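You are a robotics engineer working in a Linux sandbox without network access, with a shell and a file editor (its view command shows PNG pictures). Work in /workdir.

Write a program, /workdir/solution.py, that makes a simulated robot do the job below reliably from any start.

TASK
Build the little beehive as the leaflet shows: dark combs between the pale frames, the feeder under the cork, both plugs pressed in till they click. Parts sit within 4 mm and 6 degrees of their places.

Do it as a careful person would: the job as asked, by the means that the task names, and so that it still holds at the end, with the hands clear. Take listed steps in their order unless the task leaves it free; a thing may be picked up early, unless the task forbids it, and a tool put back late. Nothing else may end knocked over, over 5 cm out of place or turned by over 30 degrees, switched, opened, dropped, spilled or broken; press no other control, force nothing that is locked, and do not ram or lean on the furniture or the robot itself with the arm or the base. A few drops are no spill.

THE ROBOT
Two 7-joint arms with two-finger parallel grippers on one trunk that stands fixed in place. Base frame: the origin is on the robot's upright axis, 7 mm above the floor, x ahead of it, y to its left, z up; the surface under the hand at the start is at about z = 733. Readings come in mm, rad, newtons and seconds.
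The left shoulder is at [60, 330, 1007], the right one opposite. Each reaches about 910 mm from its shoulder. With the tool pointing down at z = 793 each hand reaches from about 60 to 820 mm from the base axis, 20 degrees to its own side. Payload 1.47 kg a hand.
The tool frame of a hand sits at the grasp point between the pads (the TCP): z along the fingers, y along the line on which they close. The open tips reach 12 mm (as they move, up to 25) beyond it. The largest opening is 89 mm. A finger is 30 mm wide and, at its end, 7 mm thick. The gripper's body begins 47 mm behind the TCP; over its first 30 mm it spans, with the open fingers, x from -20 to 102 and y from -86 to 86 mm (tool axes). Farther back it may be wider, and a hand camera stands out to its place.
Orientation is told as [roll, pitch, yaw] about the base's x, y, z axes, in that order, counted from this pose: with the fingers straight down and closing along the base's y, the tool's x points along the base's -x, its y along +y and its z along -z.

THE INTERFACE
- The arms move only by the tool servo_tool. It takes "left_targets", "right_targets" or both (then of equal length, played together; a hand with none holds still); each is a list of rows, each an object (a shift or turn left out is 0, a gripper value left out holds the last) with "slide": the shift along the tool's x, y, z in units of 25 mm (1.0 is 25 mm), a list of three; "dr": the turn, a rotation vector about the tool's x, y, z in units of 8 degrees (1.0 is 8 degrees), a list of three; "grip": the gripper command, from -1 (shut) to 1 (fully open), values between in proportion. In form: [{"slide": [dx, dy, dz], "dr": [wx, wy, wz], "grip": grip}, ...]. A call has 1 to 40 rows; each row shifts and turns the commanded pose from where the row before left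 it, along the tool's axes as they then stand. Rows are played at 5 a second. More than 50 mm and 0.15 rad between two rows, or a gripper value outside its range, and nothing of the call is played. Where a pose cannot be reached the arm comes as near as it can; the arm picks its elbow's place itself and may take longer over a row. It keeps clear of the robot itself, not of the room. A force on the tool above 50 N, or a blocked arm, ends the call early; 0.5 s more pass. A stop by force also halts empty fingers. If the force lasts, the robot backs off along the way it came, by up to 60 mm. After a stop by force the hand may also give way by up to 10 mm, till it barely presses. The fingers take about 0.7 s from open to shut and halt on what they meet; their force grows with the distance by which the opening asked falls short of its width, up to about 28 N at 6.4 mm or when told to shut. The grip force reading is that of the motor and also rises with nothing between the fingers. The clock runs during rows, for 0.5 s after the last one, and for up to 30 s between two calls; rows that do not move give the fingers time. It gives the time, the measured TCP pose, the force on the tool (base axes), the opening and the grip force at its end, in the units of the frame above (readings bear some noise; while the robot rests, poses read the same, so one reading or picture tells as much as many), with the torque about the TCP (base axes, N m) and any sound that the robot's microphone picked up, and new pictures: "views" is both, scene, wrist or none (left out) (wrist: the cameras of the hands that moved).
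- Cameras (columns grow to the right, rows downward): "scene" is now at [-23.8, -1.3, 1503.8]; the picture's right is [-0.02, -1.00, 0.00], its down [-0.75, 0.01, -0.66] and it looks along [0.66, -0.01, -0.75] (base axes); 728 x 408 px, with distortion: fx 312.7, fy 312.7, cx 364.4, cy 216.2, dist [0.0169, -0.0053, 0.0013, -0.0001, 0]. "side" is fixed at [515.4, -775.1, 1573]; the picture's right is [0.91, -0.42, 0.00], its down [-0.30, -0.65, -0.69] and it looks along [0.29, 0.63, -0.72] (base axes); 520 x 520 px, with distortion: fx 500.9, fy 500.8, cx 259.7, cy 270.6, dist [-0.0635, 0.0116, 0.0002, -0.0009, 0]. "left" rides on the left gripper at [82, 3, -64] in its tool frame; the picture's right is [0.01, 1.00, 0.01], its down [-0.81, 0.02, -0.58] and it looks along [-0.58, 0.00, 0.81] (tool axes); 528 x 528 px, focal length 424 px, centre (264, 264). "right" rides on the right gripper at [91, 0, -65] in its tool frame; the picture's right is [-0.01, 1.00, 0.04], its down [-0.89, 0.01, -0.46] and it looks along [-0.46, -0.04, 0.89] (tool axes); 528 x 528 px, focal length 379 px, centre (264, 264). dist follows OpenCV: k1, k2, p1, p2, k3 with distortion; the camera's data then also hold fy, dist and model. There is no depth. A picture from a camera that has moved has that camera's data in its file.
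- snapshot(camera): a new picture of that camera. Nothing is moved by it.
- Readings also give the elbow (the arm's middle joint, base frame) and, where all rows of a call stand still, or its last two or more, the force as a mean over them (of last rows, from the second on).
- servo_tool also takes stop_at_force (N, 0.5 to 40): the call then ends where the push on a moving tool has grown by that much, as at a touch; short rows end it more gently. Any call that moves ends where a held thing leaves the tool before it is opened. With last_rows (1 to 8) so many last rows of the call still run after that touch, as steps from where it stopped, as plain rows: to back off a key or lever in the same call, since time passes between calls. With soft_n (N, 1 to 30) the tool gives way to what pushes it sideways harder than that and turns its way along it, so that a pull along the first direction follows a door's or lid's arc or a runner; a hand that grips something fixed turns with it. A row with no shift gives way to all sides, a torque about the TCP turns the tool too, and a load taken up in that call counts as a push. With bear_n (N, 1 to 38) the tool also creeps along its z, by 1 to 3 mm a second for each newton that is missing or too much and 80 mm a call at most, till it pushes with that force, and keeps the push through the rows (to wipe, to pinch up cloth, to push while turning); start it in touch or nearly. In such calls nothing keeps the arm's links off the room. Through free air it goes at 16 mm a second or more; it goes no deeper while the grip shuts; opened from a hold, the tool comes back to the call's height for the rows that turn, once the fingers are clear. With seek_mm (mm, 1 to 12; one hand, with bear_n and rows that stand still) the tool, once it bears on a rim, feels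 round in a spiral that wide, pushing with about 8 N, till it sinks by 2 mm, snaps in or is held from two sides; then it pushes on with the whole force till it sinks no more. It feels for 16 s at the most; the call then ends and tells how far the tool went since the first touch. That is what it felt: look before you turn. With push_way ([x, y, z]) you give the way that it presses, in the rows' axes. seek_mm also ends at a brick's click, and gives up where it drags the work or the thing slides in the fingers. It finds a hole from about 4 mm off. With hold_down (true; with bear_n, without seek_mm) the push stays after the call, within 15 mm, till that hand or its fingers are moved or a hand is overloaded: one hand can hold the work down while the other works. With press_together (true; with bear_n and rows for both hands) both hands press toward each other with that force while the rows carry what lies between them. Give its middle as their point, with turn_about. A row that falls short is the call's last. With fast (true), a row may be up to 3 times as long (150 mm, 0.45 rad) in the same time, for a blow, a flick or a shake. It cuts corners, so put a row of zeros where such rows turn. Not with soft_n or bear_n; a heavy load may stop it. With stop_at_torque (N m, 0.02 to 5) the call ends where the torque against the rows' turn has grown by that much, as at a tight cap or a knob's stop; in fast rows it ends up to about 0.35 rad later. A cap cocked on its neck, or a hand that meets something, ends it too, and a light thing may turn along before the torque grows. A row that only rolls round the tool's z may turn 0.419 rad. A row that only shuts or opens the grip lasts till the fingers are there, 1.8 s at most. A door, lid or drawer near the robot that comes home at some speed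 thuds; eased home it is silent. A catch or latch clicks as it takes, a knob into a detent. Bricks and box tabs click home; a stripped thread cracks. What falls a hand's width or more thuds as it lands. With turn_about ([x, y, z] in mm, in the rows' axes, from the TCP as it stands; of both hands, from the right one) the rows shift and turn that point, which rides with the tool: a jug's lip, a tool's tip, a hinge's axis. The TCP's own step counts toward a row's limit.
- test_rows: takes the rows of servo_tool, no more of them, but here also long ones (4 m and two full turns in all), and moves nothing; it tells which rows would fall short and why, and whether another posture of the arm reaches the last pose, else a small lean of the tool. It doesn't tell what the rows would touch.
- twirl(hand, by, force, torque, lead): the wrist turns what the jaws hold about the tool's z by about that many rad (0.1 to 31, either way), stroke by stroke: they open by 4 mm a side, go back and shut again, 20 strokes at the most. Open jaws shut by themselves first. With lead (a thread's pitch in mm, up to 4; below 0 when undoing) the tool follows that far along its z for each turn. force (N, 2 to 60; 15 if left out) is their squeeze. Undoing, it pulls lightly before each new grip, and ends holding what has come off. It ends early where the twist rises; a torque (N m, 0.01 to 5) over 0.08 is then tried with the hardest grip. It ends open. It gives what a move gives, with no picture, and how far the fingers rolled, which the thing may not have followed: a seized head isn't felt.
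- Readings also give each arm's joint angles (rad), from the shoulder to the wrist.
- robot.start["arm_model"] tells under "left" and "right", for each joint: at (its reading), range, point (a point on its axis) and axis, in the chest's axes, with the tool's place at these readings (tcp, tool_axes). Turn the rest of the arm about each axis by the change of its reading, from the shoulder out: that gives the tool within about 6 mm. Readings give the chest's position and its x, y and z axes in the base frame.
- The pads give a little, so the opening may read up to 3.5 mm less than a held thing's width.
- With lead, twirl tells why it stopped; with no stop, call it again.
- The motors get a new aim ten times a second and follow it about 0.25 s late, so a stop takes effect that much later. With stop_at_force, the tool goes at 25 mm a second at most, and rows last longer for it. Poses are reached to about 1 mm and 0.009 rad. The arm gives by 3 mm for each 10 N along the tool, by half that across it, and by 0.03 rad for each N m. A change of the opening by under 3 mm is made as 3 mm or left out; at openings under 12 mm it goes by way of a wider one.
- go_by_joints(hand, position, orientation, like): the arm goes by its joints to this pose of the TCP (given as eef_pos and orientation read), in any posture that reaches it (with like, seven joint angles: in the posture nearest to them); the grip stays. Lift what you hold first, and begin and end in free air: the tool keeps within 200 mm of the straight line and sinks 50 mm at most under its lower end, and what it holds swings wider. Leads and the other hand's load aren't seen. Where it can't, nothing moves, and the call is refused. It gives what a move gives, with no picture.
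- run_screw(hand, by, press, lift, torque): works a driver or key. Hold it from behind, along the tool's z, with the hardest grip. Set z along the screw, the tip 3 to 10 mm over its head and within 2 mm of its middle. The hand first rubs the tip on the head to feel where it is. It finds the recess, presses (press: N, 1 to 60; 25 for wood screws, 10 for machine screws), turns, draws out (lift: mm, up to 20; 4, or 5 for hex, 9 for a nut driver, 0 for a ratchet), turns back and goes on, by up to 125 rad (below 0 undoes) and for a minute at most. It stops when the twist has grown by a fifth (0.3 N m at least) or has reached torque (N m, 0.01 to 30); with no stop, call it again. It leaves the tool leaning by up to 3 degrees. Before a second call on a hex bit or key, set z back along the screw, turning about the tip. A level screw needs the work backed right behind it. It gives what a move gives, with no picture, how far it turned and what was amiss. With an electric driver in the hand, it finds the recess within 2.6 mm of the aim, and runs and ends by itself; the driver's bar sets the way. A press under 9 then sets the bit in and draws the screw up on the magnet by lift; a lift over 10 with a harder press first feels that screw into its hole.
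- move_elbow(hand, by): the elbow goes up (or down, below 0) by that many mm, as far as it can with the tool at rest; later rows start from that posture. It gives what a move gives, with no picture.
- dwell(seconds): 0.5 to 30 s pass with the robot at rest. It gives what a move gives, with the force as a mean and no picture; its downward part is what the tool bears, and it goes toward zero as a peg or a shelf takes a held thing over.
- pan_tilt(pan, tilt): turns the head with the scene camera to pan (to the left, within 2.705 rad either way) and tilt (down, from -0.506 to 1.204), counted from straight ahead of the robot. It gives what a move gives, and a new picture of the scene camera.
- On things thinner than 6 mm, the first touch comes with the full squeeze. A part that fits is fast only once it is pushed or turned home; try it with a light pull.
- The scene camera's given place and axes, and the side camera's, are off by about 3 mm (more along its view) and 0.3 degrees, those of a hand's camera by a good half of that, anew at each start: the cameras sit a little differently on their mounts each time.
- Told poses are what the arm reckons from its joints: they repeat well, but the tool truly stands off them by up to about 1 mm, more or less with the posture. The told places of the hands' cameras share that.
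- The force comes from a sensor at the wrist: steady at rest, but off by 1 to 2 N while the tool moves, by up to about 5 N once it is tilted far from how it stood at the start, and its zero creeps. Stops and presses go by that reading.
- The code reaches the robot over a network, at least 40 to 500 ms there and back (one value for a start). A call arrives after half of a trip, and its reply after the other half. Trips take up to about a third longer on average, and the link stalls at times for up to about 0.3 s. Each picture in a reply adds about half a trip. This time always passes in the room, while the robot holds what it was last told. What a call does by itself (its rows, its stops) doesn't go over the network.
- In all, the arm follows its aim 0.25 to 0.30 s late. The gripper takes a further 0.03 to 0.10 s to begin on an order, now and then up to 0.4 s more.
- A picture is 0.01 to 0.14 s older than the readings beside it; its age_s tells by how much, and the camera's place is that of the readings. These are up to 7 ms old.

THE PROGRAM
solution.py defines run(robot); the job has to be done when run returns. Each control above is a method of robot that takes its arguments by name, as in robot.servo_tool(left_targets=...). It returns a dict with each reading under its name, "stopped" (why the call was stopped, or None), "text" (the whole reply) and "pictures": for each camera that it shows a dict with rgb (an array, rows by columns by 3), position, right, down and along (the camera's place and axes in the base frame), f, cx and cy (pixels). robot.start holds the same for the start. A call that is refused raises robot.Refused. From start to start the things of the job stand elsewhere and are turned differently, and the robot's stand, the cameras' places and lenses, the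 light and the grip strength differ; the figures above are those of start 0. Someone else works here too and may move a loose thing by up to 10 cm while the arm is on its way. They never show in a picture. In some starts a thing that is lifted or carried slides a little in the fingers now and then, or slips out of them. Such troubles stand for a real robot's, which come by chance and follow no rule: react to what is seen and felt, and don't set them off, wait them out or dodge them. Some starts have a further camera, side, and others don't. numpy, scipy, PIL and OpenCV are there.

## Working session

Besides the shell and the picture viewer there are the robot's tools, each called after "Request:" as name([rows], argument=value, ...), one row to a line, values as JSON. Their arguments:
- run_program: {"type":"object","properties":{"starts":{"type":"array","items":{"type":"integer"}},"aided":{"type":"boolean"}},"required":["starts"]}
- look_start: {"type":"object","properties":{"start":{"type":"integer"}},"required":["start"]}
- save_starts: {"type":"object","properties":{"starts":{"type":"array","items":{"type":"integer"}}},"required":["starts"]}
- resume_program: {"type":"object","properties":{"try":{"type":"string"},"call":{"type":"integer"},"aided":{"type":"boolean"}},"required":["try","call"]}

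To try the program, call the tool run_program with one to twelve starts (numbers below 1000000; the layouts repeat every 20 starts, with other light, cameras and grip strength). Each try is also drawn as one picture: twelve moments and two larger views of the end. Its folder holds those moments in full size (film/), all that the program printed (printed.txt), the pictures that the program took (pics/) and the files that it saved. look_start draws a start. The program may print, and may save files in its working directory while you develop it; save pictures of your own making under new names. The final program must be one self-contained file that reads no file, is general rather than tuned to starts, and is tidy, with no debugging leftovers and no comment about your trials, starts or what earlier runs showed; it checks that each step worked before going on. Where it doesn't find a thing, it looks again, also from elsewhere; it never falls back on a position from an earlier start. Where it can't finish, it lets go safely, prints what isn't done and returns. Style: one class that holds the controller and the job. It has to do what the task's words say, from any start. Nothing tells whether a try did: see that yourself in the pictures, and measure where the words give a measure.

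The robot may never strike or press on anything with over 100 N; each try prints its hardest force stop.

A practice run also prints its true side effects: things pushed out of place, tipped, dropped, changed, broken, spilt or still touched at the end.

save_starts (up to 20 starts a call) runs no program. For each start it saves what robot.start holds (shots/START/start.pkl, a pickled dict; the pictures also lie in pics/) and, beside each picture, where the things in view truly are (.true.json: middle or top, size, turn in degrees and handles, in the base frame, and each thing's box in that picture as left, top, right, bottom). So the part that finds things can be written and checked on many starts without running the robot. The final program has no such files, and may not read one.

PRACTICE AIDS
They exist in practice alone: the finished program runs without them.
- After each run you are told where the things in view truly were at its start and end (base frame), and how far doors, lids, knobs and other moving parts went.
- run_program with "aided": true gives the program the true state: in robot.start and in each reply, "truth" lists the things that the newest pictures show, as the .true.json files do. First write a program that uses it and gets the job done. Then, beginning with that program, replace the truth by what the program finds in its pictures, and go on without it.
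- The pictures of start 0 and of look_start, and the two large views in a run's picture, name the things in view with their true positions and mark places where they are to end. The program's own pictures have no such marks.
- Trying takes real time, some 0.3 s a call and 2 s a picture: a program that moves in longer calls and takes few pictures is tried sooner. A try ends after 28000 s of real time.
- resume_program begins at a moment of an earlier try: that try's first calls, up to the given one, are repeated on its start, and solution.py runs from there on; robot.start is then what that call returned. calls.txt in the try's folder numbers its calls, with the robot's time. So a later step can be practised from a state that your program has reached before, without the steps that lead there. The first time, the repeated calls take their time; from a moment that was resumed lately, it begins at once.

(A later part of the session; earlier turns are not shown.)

Request:
run_program(starts=[65,68,72,75,76,77,78,79,80,91], aided=true)

```text
start 65: the program ran to its end; ended at 739 s after 391 calls; force stops 0; side effects: none; picture: runs/027_start65/film.png
truly, at the start (base frame, mm): hive floor middle [593.0, -29.0, 744.0], turned -164.0 degrees; yellow hive body middle [916.0, -241.0, 786.0], turned 15.0 degrees; pale wax frame middle [700.0, -357.0, 791.0], turned -83.0 degrees; dark comb frame middle [675.0, -146.0, 791.0], turned -83.0 degrees; dark comb frame middle [695.0, -315.0, 791.0], turned -83.0 degrees; dark comb frame middle [690.0, -273.0, 791.0], turned -83.0 degrees; pale wax frame middle [685.0, -231.0, 791.0], turned -83.0 degrees; green feeder middle [680.0, -188.0, 791.0], turned -83.0 degrees; crown board middle [859.0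, -26.0, 740.0], turned -87.0 degrees; blue entrance slide middle [556.0, 274.0, 757.0], turned -83.0 degrees; zinc hive roof middle [752.0, 338.0, 762.0], turned 131.0 degrees; cork bung middle [420.0, 219.0, 739.0], turned -19.0 degrees; red cell plug middle [494.0, 192.0, 742.0], turned -160.0 degrees
truly, at the end (base frame, mm): hive floor middle [466.0, 14.0, 744.0], turned -164.0 degrees; yellow hive body middle [470.0, 5.0, 806.0], turned -164.0 degrees; pale wax frame middle [698.0, -294.0, 746.0], turned -128.0 degrees; dark comb frame middle [455.0, -4.0, 809.0], turned 16.0 degrees; dark comb frame middle [487.0, 5.0, 809.0], turned 16.0 degrees; dark comb frame middle [518.0, 13.0, 809.0], turned 16.0 degrees; pale wax frame middle [548.0, 23.0, 809.0], turned 16.0 degrees; green feeder middle [680.0, -185.0, 791.0], turned -85.0 degrees; crown board middle [859.0, -26.0, 740.0], turned -87.0 degrees; blue entrance slide middle [450.0, 74.0, 777.0], turned 16.0 degrees; zinc hive roof middle [752.0, 338.0, 762.0], turned 131.0 degrees; cork bung middle [420.0, 219.0, 739.0], turned -19.0 degrees; red cell plug middle [494.0, 192.0, 742.0], turned -160.0 degrees
Setback: the pale 2 slipped out of the fingers
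Setback: no hand can get at the pale 2
Setback: no hand can get at the pale 2
Setback: no hand can get at the pale 2
Setback: no hand can get at the pale 2
Setback: no hand can get at the pale 2
Setback: no hand can get at the pale 2
Setback: no hand can get at the pale 2
Setback: no hand can get at the pale 2
Setback: no hand can get at the pale 2
Not in place: pale 2, feeder, crown, plug, cork, roof
t 739 real 762 calls 391 pics 156

start 68: the program ran to its end; ended at 845 s after 511 calls; force stops 1, the hardest at 50 N; side effects: none; picture: runs/027_start68/film.png
truly, at the start (base frame, mm): hive floor middle [629.0, -81.0, 754.0], turned -28.0 degrees; yellow hive body middle [897.0, -364.0, 797.0], turned 90.0 degrees; pale wax frame middle [727.0, -456.0, 803.0], turned -88.0 degrees; dark comb frame middle [721.0, -237.0, 803.0], turned -88.0 degrees; dark comb frame middle [726.0, -412.0, 803.0], turned -88.0 degrees; dark comb frame middle [725.0, -369.0, 803.0], turned -88.0 degrees; pale wax frame middle [724.0, -325.0, 803.0], turned -88.0 degrees; green feeder middle [722.0, -281.0, 803.0], turned -88.0 degrees; crown board middle [880.0, -113.0, 750.0], turned -80.0 degrees; blue entrance slide middle [640.0, 187.0, 768.0], turned -88.0 degrees; zinc hive roof middle [820.0, 271.0, 773.0], turned 67.0 degrees; cork bung middle [566.0, 168.0, 749.0], turned -18.0 degrees; red cell plug middle [656.0, 95.0, 752.0], turned 16.0 degrees
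truly, at the end (base frame, mm): hive floor middle [509.0, -14.0, 754.0], turned -28.0 degrees; yellow hive body middle [513.0, -6.0, 818.0], turned -28.0 degrees; pale wax frame middle [441.0, 38.0, 821.0], turned -28.0 degrees; dark comb frame middle [471.0, 21.0, 821.0], turned -28.0 degrees; dark comb frame middle [530.0, -10.0, 821.0], turned -28.0 degrees; dark comb frame middle [499.0, 6.0, 821.0], turned -28.0 degrees; pale wax frame middle [559.0, -26.0, 821.0], turned -28.0 degrees; green feeder middle [588.0, -40.0, 821.0], turned -28.0 degrees; crown board middle [514.0, -2.0, 879.0], turned -28.0 degrees; blue entrance slide middle [479.0, -72.0, 789.0], turned 152.0 degrees; zinc hive roof middle [515.0, -2.0, 893.0], turned -28.0 degrees; cork bung middle [588.0, -41.0, 879.0], turned -45.0 degrees; red cell plug middle [514.0, -2.0, 876.0], turned -11.0 degrees
The hive is built.
t 845 real 930 calls 511 pics 173

start 72: the program ran to its end; ended at 1302 s after 663 calls; force stops 1, the hardest at 50 N; side effects: none; picture: runs/027_start72/film.png
truly, at the start (base frame, mm): hive floor middle [563.0, 53.0, 747.0], turned 93.0 degrees; yellow hive body middle [874.0, -286.0, 791.0], turned 62.0 degrees; pale wax frame middle [645.0, -368.0, 797.0], turned -92.0 degrees; dark comb frame middle [652.0, -140.0, 797.0], turned -92.0 degrees; dark comb frame middle [647.0, -323.0, 797.0], turned -92.0 degrees; dark comb frame middle [648.0, -277.0, 797.0], turned -92.0 degrees; pale wax frame middle [650.0, -232.0, 797.0], turned -92.0 degrees; green feeder middle [651.0, -186.0, 797.0], turned -92.0 degrees; crown board middle [818.0, 50.0, 742.0], turned 71.0 degrees; blue entrance slide middle [596.0, 282.0, 761.0], turned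 -92.0 degrees; zinc hive roof middle [775.0, 321.0, 766.0], turned -13.0 degrees; cork bung middle [414.0, 201.0, 741.0], turned -67.0 degrees; red cell plug middle [598.0, 337.0, 746.0], turned -92.0 degrees
truly, at the end (base frame, mm): hive floor middle [469.0, 30.0, 747.0], turned 93.0 degrees; yellow hive body middle [460.0, 29.0, 813.0], turned 93.0 degrees; pale wax frame middle [460.0, -58.0, 816.0], turned -87.0 degrees; dark comb frame middle [454.0, 46.0, 816.0], turned -87.0 degrees; dark comb frame middle [456.0, 11.0, 816.0], turned -87.0 degrees; dark comb frame middle [458.0, -23.0, 816.0], turned -87.0 degrees; pale wax frame middle [452.0, 80.0, 816.0], turned -87.0 degrees; green feeder middle [450.0, 114.0, 816.0], turned -87.0 degrees; crown board middle [455.0, 28.0, 877.0], turned 93.0 degrees; blue entrance slide middle [537.0, 33.0, 783.0], turned -87.0 degrees; zinc hive roof middle [454.0, 27.0, 891.0], turned -87.0 degrees; cork bung middle [450.0, 114.0, 876.0], turned -160.0 degrees; red cell plug middle [455.0, 28.0, 873.0], turned -119.0 degrees
Setback: the dark 1 slipped out of the fingers
Setback: the crown slipped out of the fingers
Setback: the arm found no free way
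Setback: the cork is no longer where it was
The hive is built.
t 1302 real 1416 calls 663 pics 236

start 75: the program ran to its end; ended at 960 s after 557 calls; force stops 0; side effects: none; picture: runs/027_start75/film.png
truly, at the start (base frame, mm): hive floor middle [544.0, -49.0, 761.0], turned 66.0 degrees; yellow hive body middle [861.0, -389.0, 804.0], turned 50.0 degrees; pale wax frame middle [592.0, -460.0, 810.0], turned -104.0 degrees; dark comb frame middle [645.0, -246.0, 810.0], turned -104.0 degrees; dark comb frame middle [603.0, -417.0, 810.0], turned -104.0 degrees; dark comb frame middle [614.0, -374.0, 810.0], turned -104.0 degrees; pale wax frame middle [624.0, -331.0, 810.0], turned -104.0 degrees; green feeder middle [635.0, -289.0, 810.0], turned -104.0 degrees; crown board middle [779.0, -98.0, 756.0], turned -102.0 degrees; blue entrance slide middle [679.0, 184.0, 774.0], turned -104.0 degrees; zinc hive roof middle [928.0, 288.0, 779.0], turned -78.0 degrees; cork bung middle [576.0, 139.0, 756.0], turned -136.0 degrees; red cell plug middle [633.0, 134.0, 758.0], turned -134.0 degrees
truly, at the end (base frame, mm): hive floor middle [479.0, -17.0, 761.0], turned 67.0 degrees; yellow hive body middle [471.0, -12.0, 825.0], turned 67.0 degrees; pale wax frame middle [486.0, 36.0, 828.0], turned -113.0 degrees; dark comb frame middle [446.0, -56.0, 828.0], turned -113.0 degrees; dark comb frame middle [473.0, 5.0, 828.0], turned -113.0 degrees; dark comb frame middle [459.0, -26.0, 828.0], turned -113.0 degrees; pale wax frame middle [432.0, -87.0, 828.0], turned -113.0 degrees; green feeder middle [498.0, 66.0, 828.0], turned -113.0 degrees; crown board middle [466.0, -10.0, 886.0], turned 67.0 degrees; blue entrance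 slide middle [539.0, -42.0, 795.0], turned -113.0 degrees; zinc hive roof middle [466.0, -11.0, 899.0], turned -113.0 degrees; cork bung middle [499.0, 67.0, 885.0], turned -159.0 degrees; red cell plug middle [466.0, -10.0, 883.0], turned -158.0 degrees
The hive is built.
t 960 real 1039 calls 557 pics 191

start 76: the program ran to its end; ended at 1266 s after 689 calls; force stops 0; side effects: none; picture: runs/027_start76/film.png
truly, at the start (base frame, mm): hive floor middle [634.0, -109.0, 745.0], turned 166.0 degrees; yellow hive body middle [889.0, -407.0, 788.0], turned 170.0 degrees; pale wax frame middle [622.0, -475.0, 794.0], turned -105.0 degrees; dark comb frame middle [678.0, -262.0, 794.0], turned -105.0 degrees; dark comb frame middle [633.0, -432.0, 794.0], turned -105.0 degrees; dark comb frame middle [644.0, -390.0, 794.0], turned -105.0 degrees; pale wax frame middle [655.0, -347.0, 794.0], turned -105.0 degrees; green feeder middle [667.0, -304.0, 794.0], turned -105.0 degrees; crown board middle [879.0, -128.0, 741.0], turned -109.0 degrees; blue entrance slide middle [717.0, 168.0, 759.0], turned -105.0 degrees; zinc hive roof middle [898.0, 206.0, 764.0], turned -113.0 degrees; cork bung middle [617.0, 62.0, 740.0], turned 84.0 degrees; red cell plug middle [694.0, 70.0, 743.0], turned 0.0 degrees
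truly, at the end (base frame, mm): hive floor middle [481.0, -61.0, 745.0], turned 166.0 degrees; yellow hive body middle [478.0, -69.0, 810.0], turned 166.0 degrees; pale wax frame middle [428.0, -62.0, 812.0], turned -14.0 degrees; dark comb frame middle [493.0, -78.0, 812.0], turned -14.0 degrees; dark comb frame middle [461.0, -69.0, 812.0], turned -14.0 degrees; dark comb frame middle [526.0, -87.0, 812.0], turned -14.0 degrees; pale wax frame middle [558.0, -95.0, 812.0], turned -14.0 degrees; green feeder middle [396.0, -54.0, 812.0], turned -14.0 degrees; crown board middle [477.0, -74.0, 871.0], turned 166.0 degrees; blue entrance slide middle [497.0, 3.0, 780.0], turned 166.0 degrees; zinc hive roof middle [958.0, 235.0, 764.0], turned -167.0 degrees; cork bung middle [396.0, -54.0, 870.0], turned 70.0 degrees; red cell plug middle [477.0, -74.0, 868.0], turned -14.0 degrees
Setback: the floor slipped out of the fingers
Setback: no hand can get at the roof
Setback: no hand can get at the roof
Setback: no hand can get at the roof
Setback: no hand can get at the roof
Setback: no hand can get at the roof
Not in place: roof
t 1266 real 1309 calls 689 pics 251

start 77: the program ran to its end; ended at 1320 s after 618 calls; force stops 1, the hardest at 50 N; side effects: none; picture: runs/027_start77/film.png
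truly, at the start (base frame, mm): hive floor middle [580.0, 70.0, 763.0], turned -84.0 degrees; yellow hive body middle [922.0, -345.0, 805.0], turned -88.0 degrees; pale wax frame middle [712.0, -377.0, 810.0], turned -93.0 degrees; dark comb frame middle [724.0, -164.0, 810.0], turned -93.0 degrees; dark comb frame middle [715.0, -335.0, 810.0], turned -93.0 degrees; dark comb frame middle [717.0, -292.0, 810.0], turned -93.0 degrees; pale wax frame middle [719.0, -249.0, 810.0], turned -93.0 degrees; green feeder middle [722.0, -207.0, 810.0], turned -93.0 degrees; crown board middle [822.0, 146.0, 758.0], turned -177.0 degrees; blue entrance slide middle [679.0, 269.0, 776.0], turned -93.0 degrees; zinc hive roof middle [885.0, 393.0, 781.0], turned 111.0 degrees; cork bung middle [719.0, 382.0, 761.0], turned -141.0 degrees; red cell plug middle [715.0, 306.0, 761.0], turned -97.0 degrees
truly, at the end (base frame, mm): hive floor middle [479.0, -1.0, 763.0], turned -84.0 degrees; yellow hive body middle [487.0, 0.0, 825.0], turned -84.0 degrees; pale wax frame middle [485.0, 82.0, 828.0], turned -84.0 degrees; dark comb frame middle [491.0, 17.0, 828.0], turned -84.0 degrees; dark comb frame middle [488.0, 49.0, 828.0], turned -84.0 degrees; dark comb frame middle [494.0, -16.0, 828.0], turned -84.0 degrees; pale wax frame middle [496.0, -48.0, 828.0], turned -84.0 degrees; green feeder middle [500.0, -79.0, 828.0], turned -84.0 degrees; crown board middle [491.0, 1.0, 884.0], turned -84.0 degrees; blue entrance slide middle [416.0, -7.0, 796.0], turned 96.0 degrees; zinc hive roof middle [492.0, 2.0, 897.0], turned 96.0 degrees; cork bung middle [499.0, -80.0, 884.0], turned 163.0 degrees; red cell plug middle [491.0, 1.0, 881.0], turned -121.0 degrees
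The hive is built.
t 1320 real 1301 calls 618 pics 216

start 78: the program ran to its end; ended at 774 s after 458 calls; force stops 0; side effects: none; picture: runs/027_start78/film.png
truly, at the start (base frame, mm): hive floor middle [597.0, 89.0, 750.0], turned 38.0 degrees; yellow hive body middle [910.0, -223.0, 792.0], turned -70.0 degrees; pale wax frame middle [720.0, -332.0, 797.0], turned -85.0 degrees; dark comb frame middle [703.0, -118.0, 797.0], turned -85.0 degrees; dark comb frame middle [717.0, -289.0, 797.0], turned -85.0 degrees; dark comb frame middle [713.0, -246.0, 797.0], turned -85.0 degrees; pale wax frame middle [710.0, -203.0, 797.0], turned -85.0 degrees; green feeder middle [706.0, -160.0, 797.0], turned -85.0 degrees; crown board middle [810.0, 173.0, 745.0], turned -67.0 degrees; blue entrance slide middle [599.0, 305.0, 763.0], turned -85.0 degrees; zinc hive roof middle [760.0, 448.0, 768.0], turned -99.0 degrees; cork bung middle [587.0, 493.0, 745.0], turned -82.0 degrees; red cell plug middle [639.0, 289.0, 747.0], turned -38.0 degrees
truly, at the end (base frame, mm): hive floor middle [480.0, -17.0, 750.0], turned 38.0 degrees; yellow hive body middle [474.0, -10.0, 812.0], turned 38.0 degrees; pale wax frame middle [407.0, -57.0, 815.0], turned 38.0 degrees; dark comb frame middle [484.0, 4.0, 815.0], turned -142.0 degrees; dark comb frame middle [433.0, -36.0, 815.0], turned -142.0 degrees; dark comb frame middle [459.0, -17.0, 815.0], turned -142.0 degrees; pale wax frame middle [510.0, 25.0, 815.0], turned -142.0 degrees; green feeder middle [535.0, 44.0, 815.0], turned -142.0 degrees; crown board middle [470.0, -7.0, 872.0], turned 38.0 degrees; blue entrance slide middle [521.0, -67.0, 783.0], turned -142.0 degrees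; zinc hive roof middle [470.0, -6.0, 885.0], turned -142.0 degrees; cork bung middle [535.0, 44.0, 872.0], turned -134.0 degrees; red cell plug middle [470.0, -7.0, 869.0], turned -60.0 degrees
The hive is built.
t 774 real 886 calls 458 pics 155

start 79: the program ran to its end; ended at 926 s after 514 calls; force stops 1, the hardest at 50 N; side effects: none; picture: runs/027_start79/film.png
truly, at the start (base frame, mm): hive floor middle [419.0, 25.0, 765.0], turned 5.0 degrees; yellow hive body middle [875.0, -361.0, 809.0], turned -159.0 degrees; pale wax frame middle [599.0, -416.0, 815.0], turned -93.0 degrees; dark comb frame middle [610.0, -188.0, 815.0], turned -93.0 degrees; dark comb frame middle [601.0, -371.0, 815.0], turned -93.0 degrees; dark comb frame middle [604.0, -325.0, 815.0], turned -93.0 degrees; pale wax frame middle [606.0, -279.0, 815.0], turned -93.0 degrees; green feeder middle [608.0, -234.0, 815.0], turned -93.0 degrees; crown board middle [713.0, -29.0, 760.0], turned 117.0 degrees; blue entrance slide middle [536.0, 233.0, 779.0], turned -93.0 degrees; zinc hive roof middle [751.0, 303.0, 783.0], turned 13.0 degrees; cork bung middle [454.0, 303.0, 759.0], turned 166.0 degrees; red cell plug middle [612.0, 175.0, 762.0], turned 91.0 degrees
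truly, at the end (base frame, mm): hive floor middle [419.0, 25.0, 765.0], turned 5.0 degrees; yellow hive body middle [417.0, 35.0, 831.0], turned 5.0 degrees; pale wax frame middle [468.0, 45.0, 834.0], turned 5.0 degrees; dark comb frame middle [434.0, 42.0, 834.0], turned 5.0 degrees; dark comb frame middle [365.0, 36.0, 834.0], turned -175.0 degrees; dark comb frame middle [399.0, 40.0, 834.0], turned 5.0 degrees; pale wax frame middle [330.0, 34.0, 834.0], turned 5.0 degrees; green feeder middle [503.0, 47.0, 834.0], turned -175.0 degrees; crown board middle [416.0, 40.0, 895.0], turned 5.0 degrees; blue entrance slide middle [423.0, -42.0, 800.0], turned -175.0 degrees; zinc hive roof middle [417.0, 40.0, 909.0], turned 4.0 degrees; cork bung middle [502.0, 47.0, 894.0], turned 140.0 degrees; red cell plug middle [416.0, 40.0, 891.0], turned 35.0 degrees
Setback: the feeder slipped out of the fingers
The hive is built.
t 926 real 983 calls 514 pics 179

start 80: the program did not end by itself; ended at 119 s after 61 calls; force stops 0; side effects: none; picture: runs/027_start80/film.png
truly, at the start (base frame, mm): hive floor middle [671.0, -22.0, 747.0], turned -78.0 degrees; yellow hive body middle [938.0, -317.0, 789.0], turned -149.0 degrees; pale wax frame middle [732.0, -404.0, 794.0], turned -81.0 degrees; dark comb frame middle [699.0, -194.0, 794.0], turned -81.0 degrees; dark comb frame middle [726.0, -362.0, 794.0], turned -81.0 degrees; dark comb frame middle [719.0, -320.0, 794.0], turned -81.0 degrees; pale wax frame middle [713.0, -278.0, 794.0], turned -81.0 degrees; green feeder middle [706.0, -236.0, 794.0], turned -81.0 degrees; crown board middle [854.0, 23.0, 742.0], turned -86.0 degrees; blue entrance slide middle [564.0,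 221.0, 760.0], turned -81.0 degrees; zinc hive roof middle [747.0, 306.0, 765.0], turned -135.0 degrees; cork bung middle [501.0, 236.0, 742.0], turned 133.0 degrees; red cell plug middle [713.0, 137.0, 745.0], turned -71.0 degrees
truly, at the end (base frame, mm): hive floor middle [621.0, 1.0, 747.0], turned -82.0 degrees; yellow hive body middle [938.0, -317.0, 789.0], turned -149.0 degrees; pale wax frame middle [732.0, -404.0, 794.0], turned -81.0 degrees; dark comb frame middle [699.0, -194.0, 794.0], turned -81.0 degrees; dark comb frame middle [726.0, -362.0, 794.0], turned -81.0 degrees; dark comb frame middle [719.0, -320.0, 794.0], turned -81.0 degrees; pale wax frame middle [713.0, -278.0, 794.0], turned -81.0 degrees; green feeder middle [706.0, -236.0, 794.0], turned -81.0 degrees; crown board middle [854.0, 23.0, 742.0], turned -86.0 degrees; blue entrance slide middle [564.0, 221.0, 760.0], turned -81.0 degrees; zinc hive roof middle [747.0, 306.0, 765.0], turned -135.0 degrees; cork bung middle [501.0, 236.0, 742.0], turned 133.0 degrees; red cell plug middle [713.0, 137.0, 745.0], turned -71.0 degrees
Setback: the floor is no longer where it was

start 91: the program did not end by itself; ended at 1397 s after 799 calls; force stops 1, the hardest at 52 N; side effects: none; picture: runs/027_start91/film.png
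truly, at the start (base frame, mm): hive floor middle [588.0, -40.0, 756.0], turned 53.0 degrees; yellow hive body middle [800.0, -522.0, 799.0], turned 135.0 degrees; pale wax frame middle [578.0, -470.0, 805.0], turned -101.0 degrees; dark comb frame middle [621.0, -252.0, 805.0], turned -101.0 degrees; dark comb frame middle [587.0, -426.0, 805.0], turned -101.0 degrees; dark comb frame middle [595.0, -383.0, 805.0], turned -101.0 degrees; pale wax frame middle [604.0, -339.0, 805.0], turned -101.0 degrees; green feeder middle [613.0, -296.0, 805.0], turned -101.0 degrees; crown board middle [826.0, -149.0, 751.0], turned -97.0 degrees; blue entrance slide middle [636.0, 181.0, 769.0], turned -101.0 degrees; zinc hive roof middle [869.0, 218.0, 774.0], turned -104.0 degrees; cork bung middle [576.0, 181.0, 751.0], turned 169.0 degrees; red cell plug middle [689.0, 165.0, 754.0], turned 26.0 degrees
truly, at the end (base frame, mm): hive floor middle [481.0, -16.0, 756.0], turned 53.0 degrees; yellow hive body middle [473.0, -11.0, 821.0], turned 52.0 degrees; pale wax frame middle [501.0, 32.0, 823.0], turned -128.0 degrees; dark comb frame middle [439.0, -48.0, 823.0], turned -128.0 degrees; dark comb frame middle [479.0, 6.0, 823.0], turned -128.0 degrees; dark comb frame middle [459.0, -21.0, 823.0], turned -128.0 degrees; pale wax frame middle [418.0, -75.0, 823.0], turned 52.0 degrees; green feeder middle [520.0, 59.0, 823.0], turned 52.0 degrees; crown board middle [469.0, -8.0, 882.0], turned 52.0 degrees; blue entrance slide middle [533.0, -56.0, 791.0], turned -128.0 degrees; zinc hive roof middle [861.0, 228.0, 774.0], turned -111.0 degrees; cork bung middle [520.0, 58.0, 882.0], turned 162.0 degrees; red cell plug middle [469.0, -8.0, 879.0], turned -12.0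 degrees
Setback: the dark 1 slipped out of the fingers
Setback: the fingers missed the dark 1
Setback: the fingers missed the dark 1
Setback: the feeder slipped out of the fingers
Setback: the hand met something on its way
```

```bash
cd /workdir && wc -l src/*.py && ls runs | tail -30 && grep -c leant runs/027*/log.txt; ls runs/027_start80; cat runs/027_start80/printed.txt | tail -20
```

```text
  101 src/10_geometry.py
   94 src/20_arm.py
   53 src/25_solids.py
  163 src/30_parts.py
  127 src/35_grips.py
  202 src/40_vision.py
   84 src/45_cloud.py
   43 src/50_builder.py
  353 src/55_seeing.py
  188 src/60_moving.py
  129 src/65_planning.py
  190 src/70_handling.py
  132 src/80_job.py
 1859 total
025_start0
025_start1
025_start13
025_start3
025_start4
025_start6
025_start7
025_start9
026_start60
026_start61
026_start62
026_start63
026_start64
026_start66
026_start67
026_start69
026_start70
026_start71
026_start73
026_start74
027_start65
027_start68
027_start72
027_start75
027_start76
027_start77
027_start78
027_start79
027_start80
027_start91
runs/027_start65/log.txt:0
runs/027_start68/log.txt:0
runs/027_start72/log.txt:0
runs/027_start75/log.txt:0
runs/027_start76/log.txt:0
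runs/027_start77/log.txt:0
runs/027_start78/log.txt:0
runs/027_start79/log.txt:0
runs/027_start80/log.txt:0
runs/027_start91/log.txt:0
calls.txt
film
film.png
log.txt
pics
printed.txt
solution.py
Setback: the floor is no longer where it was
```

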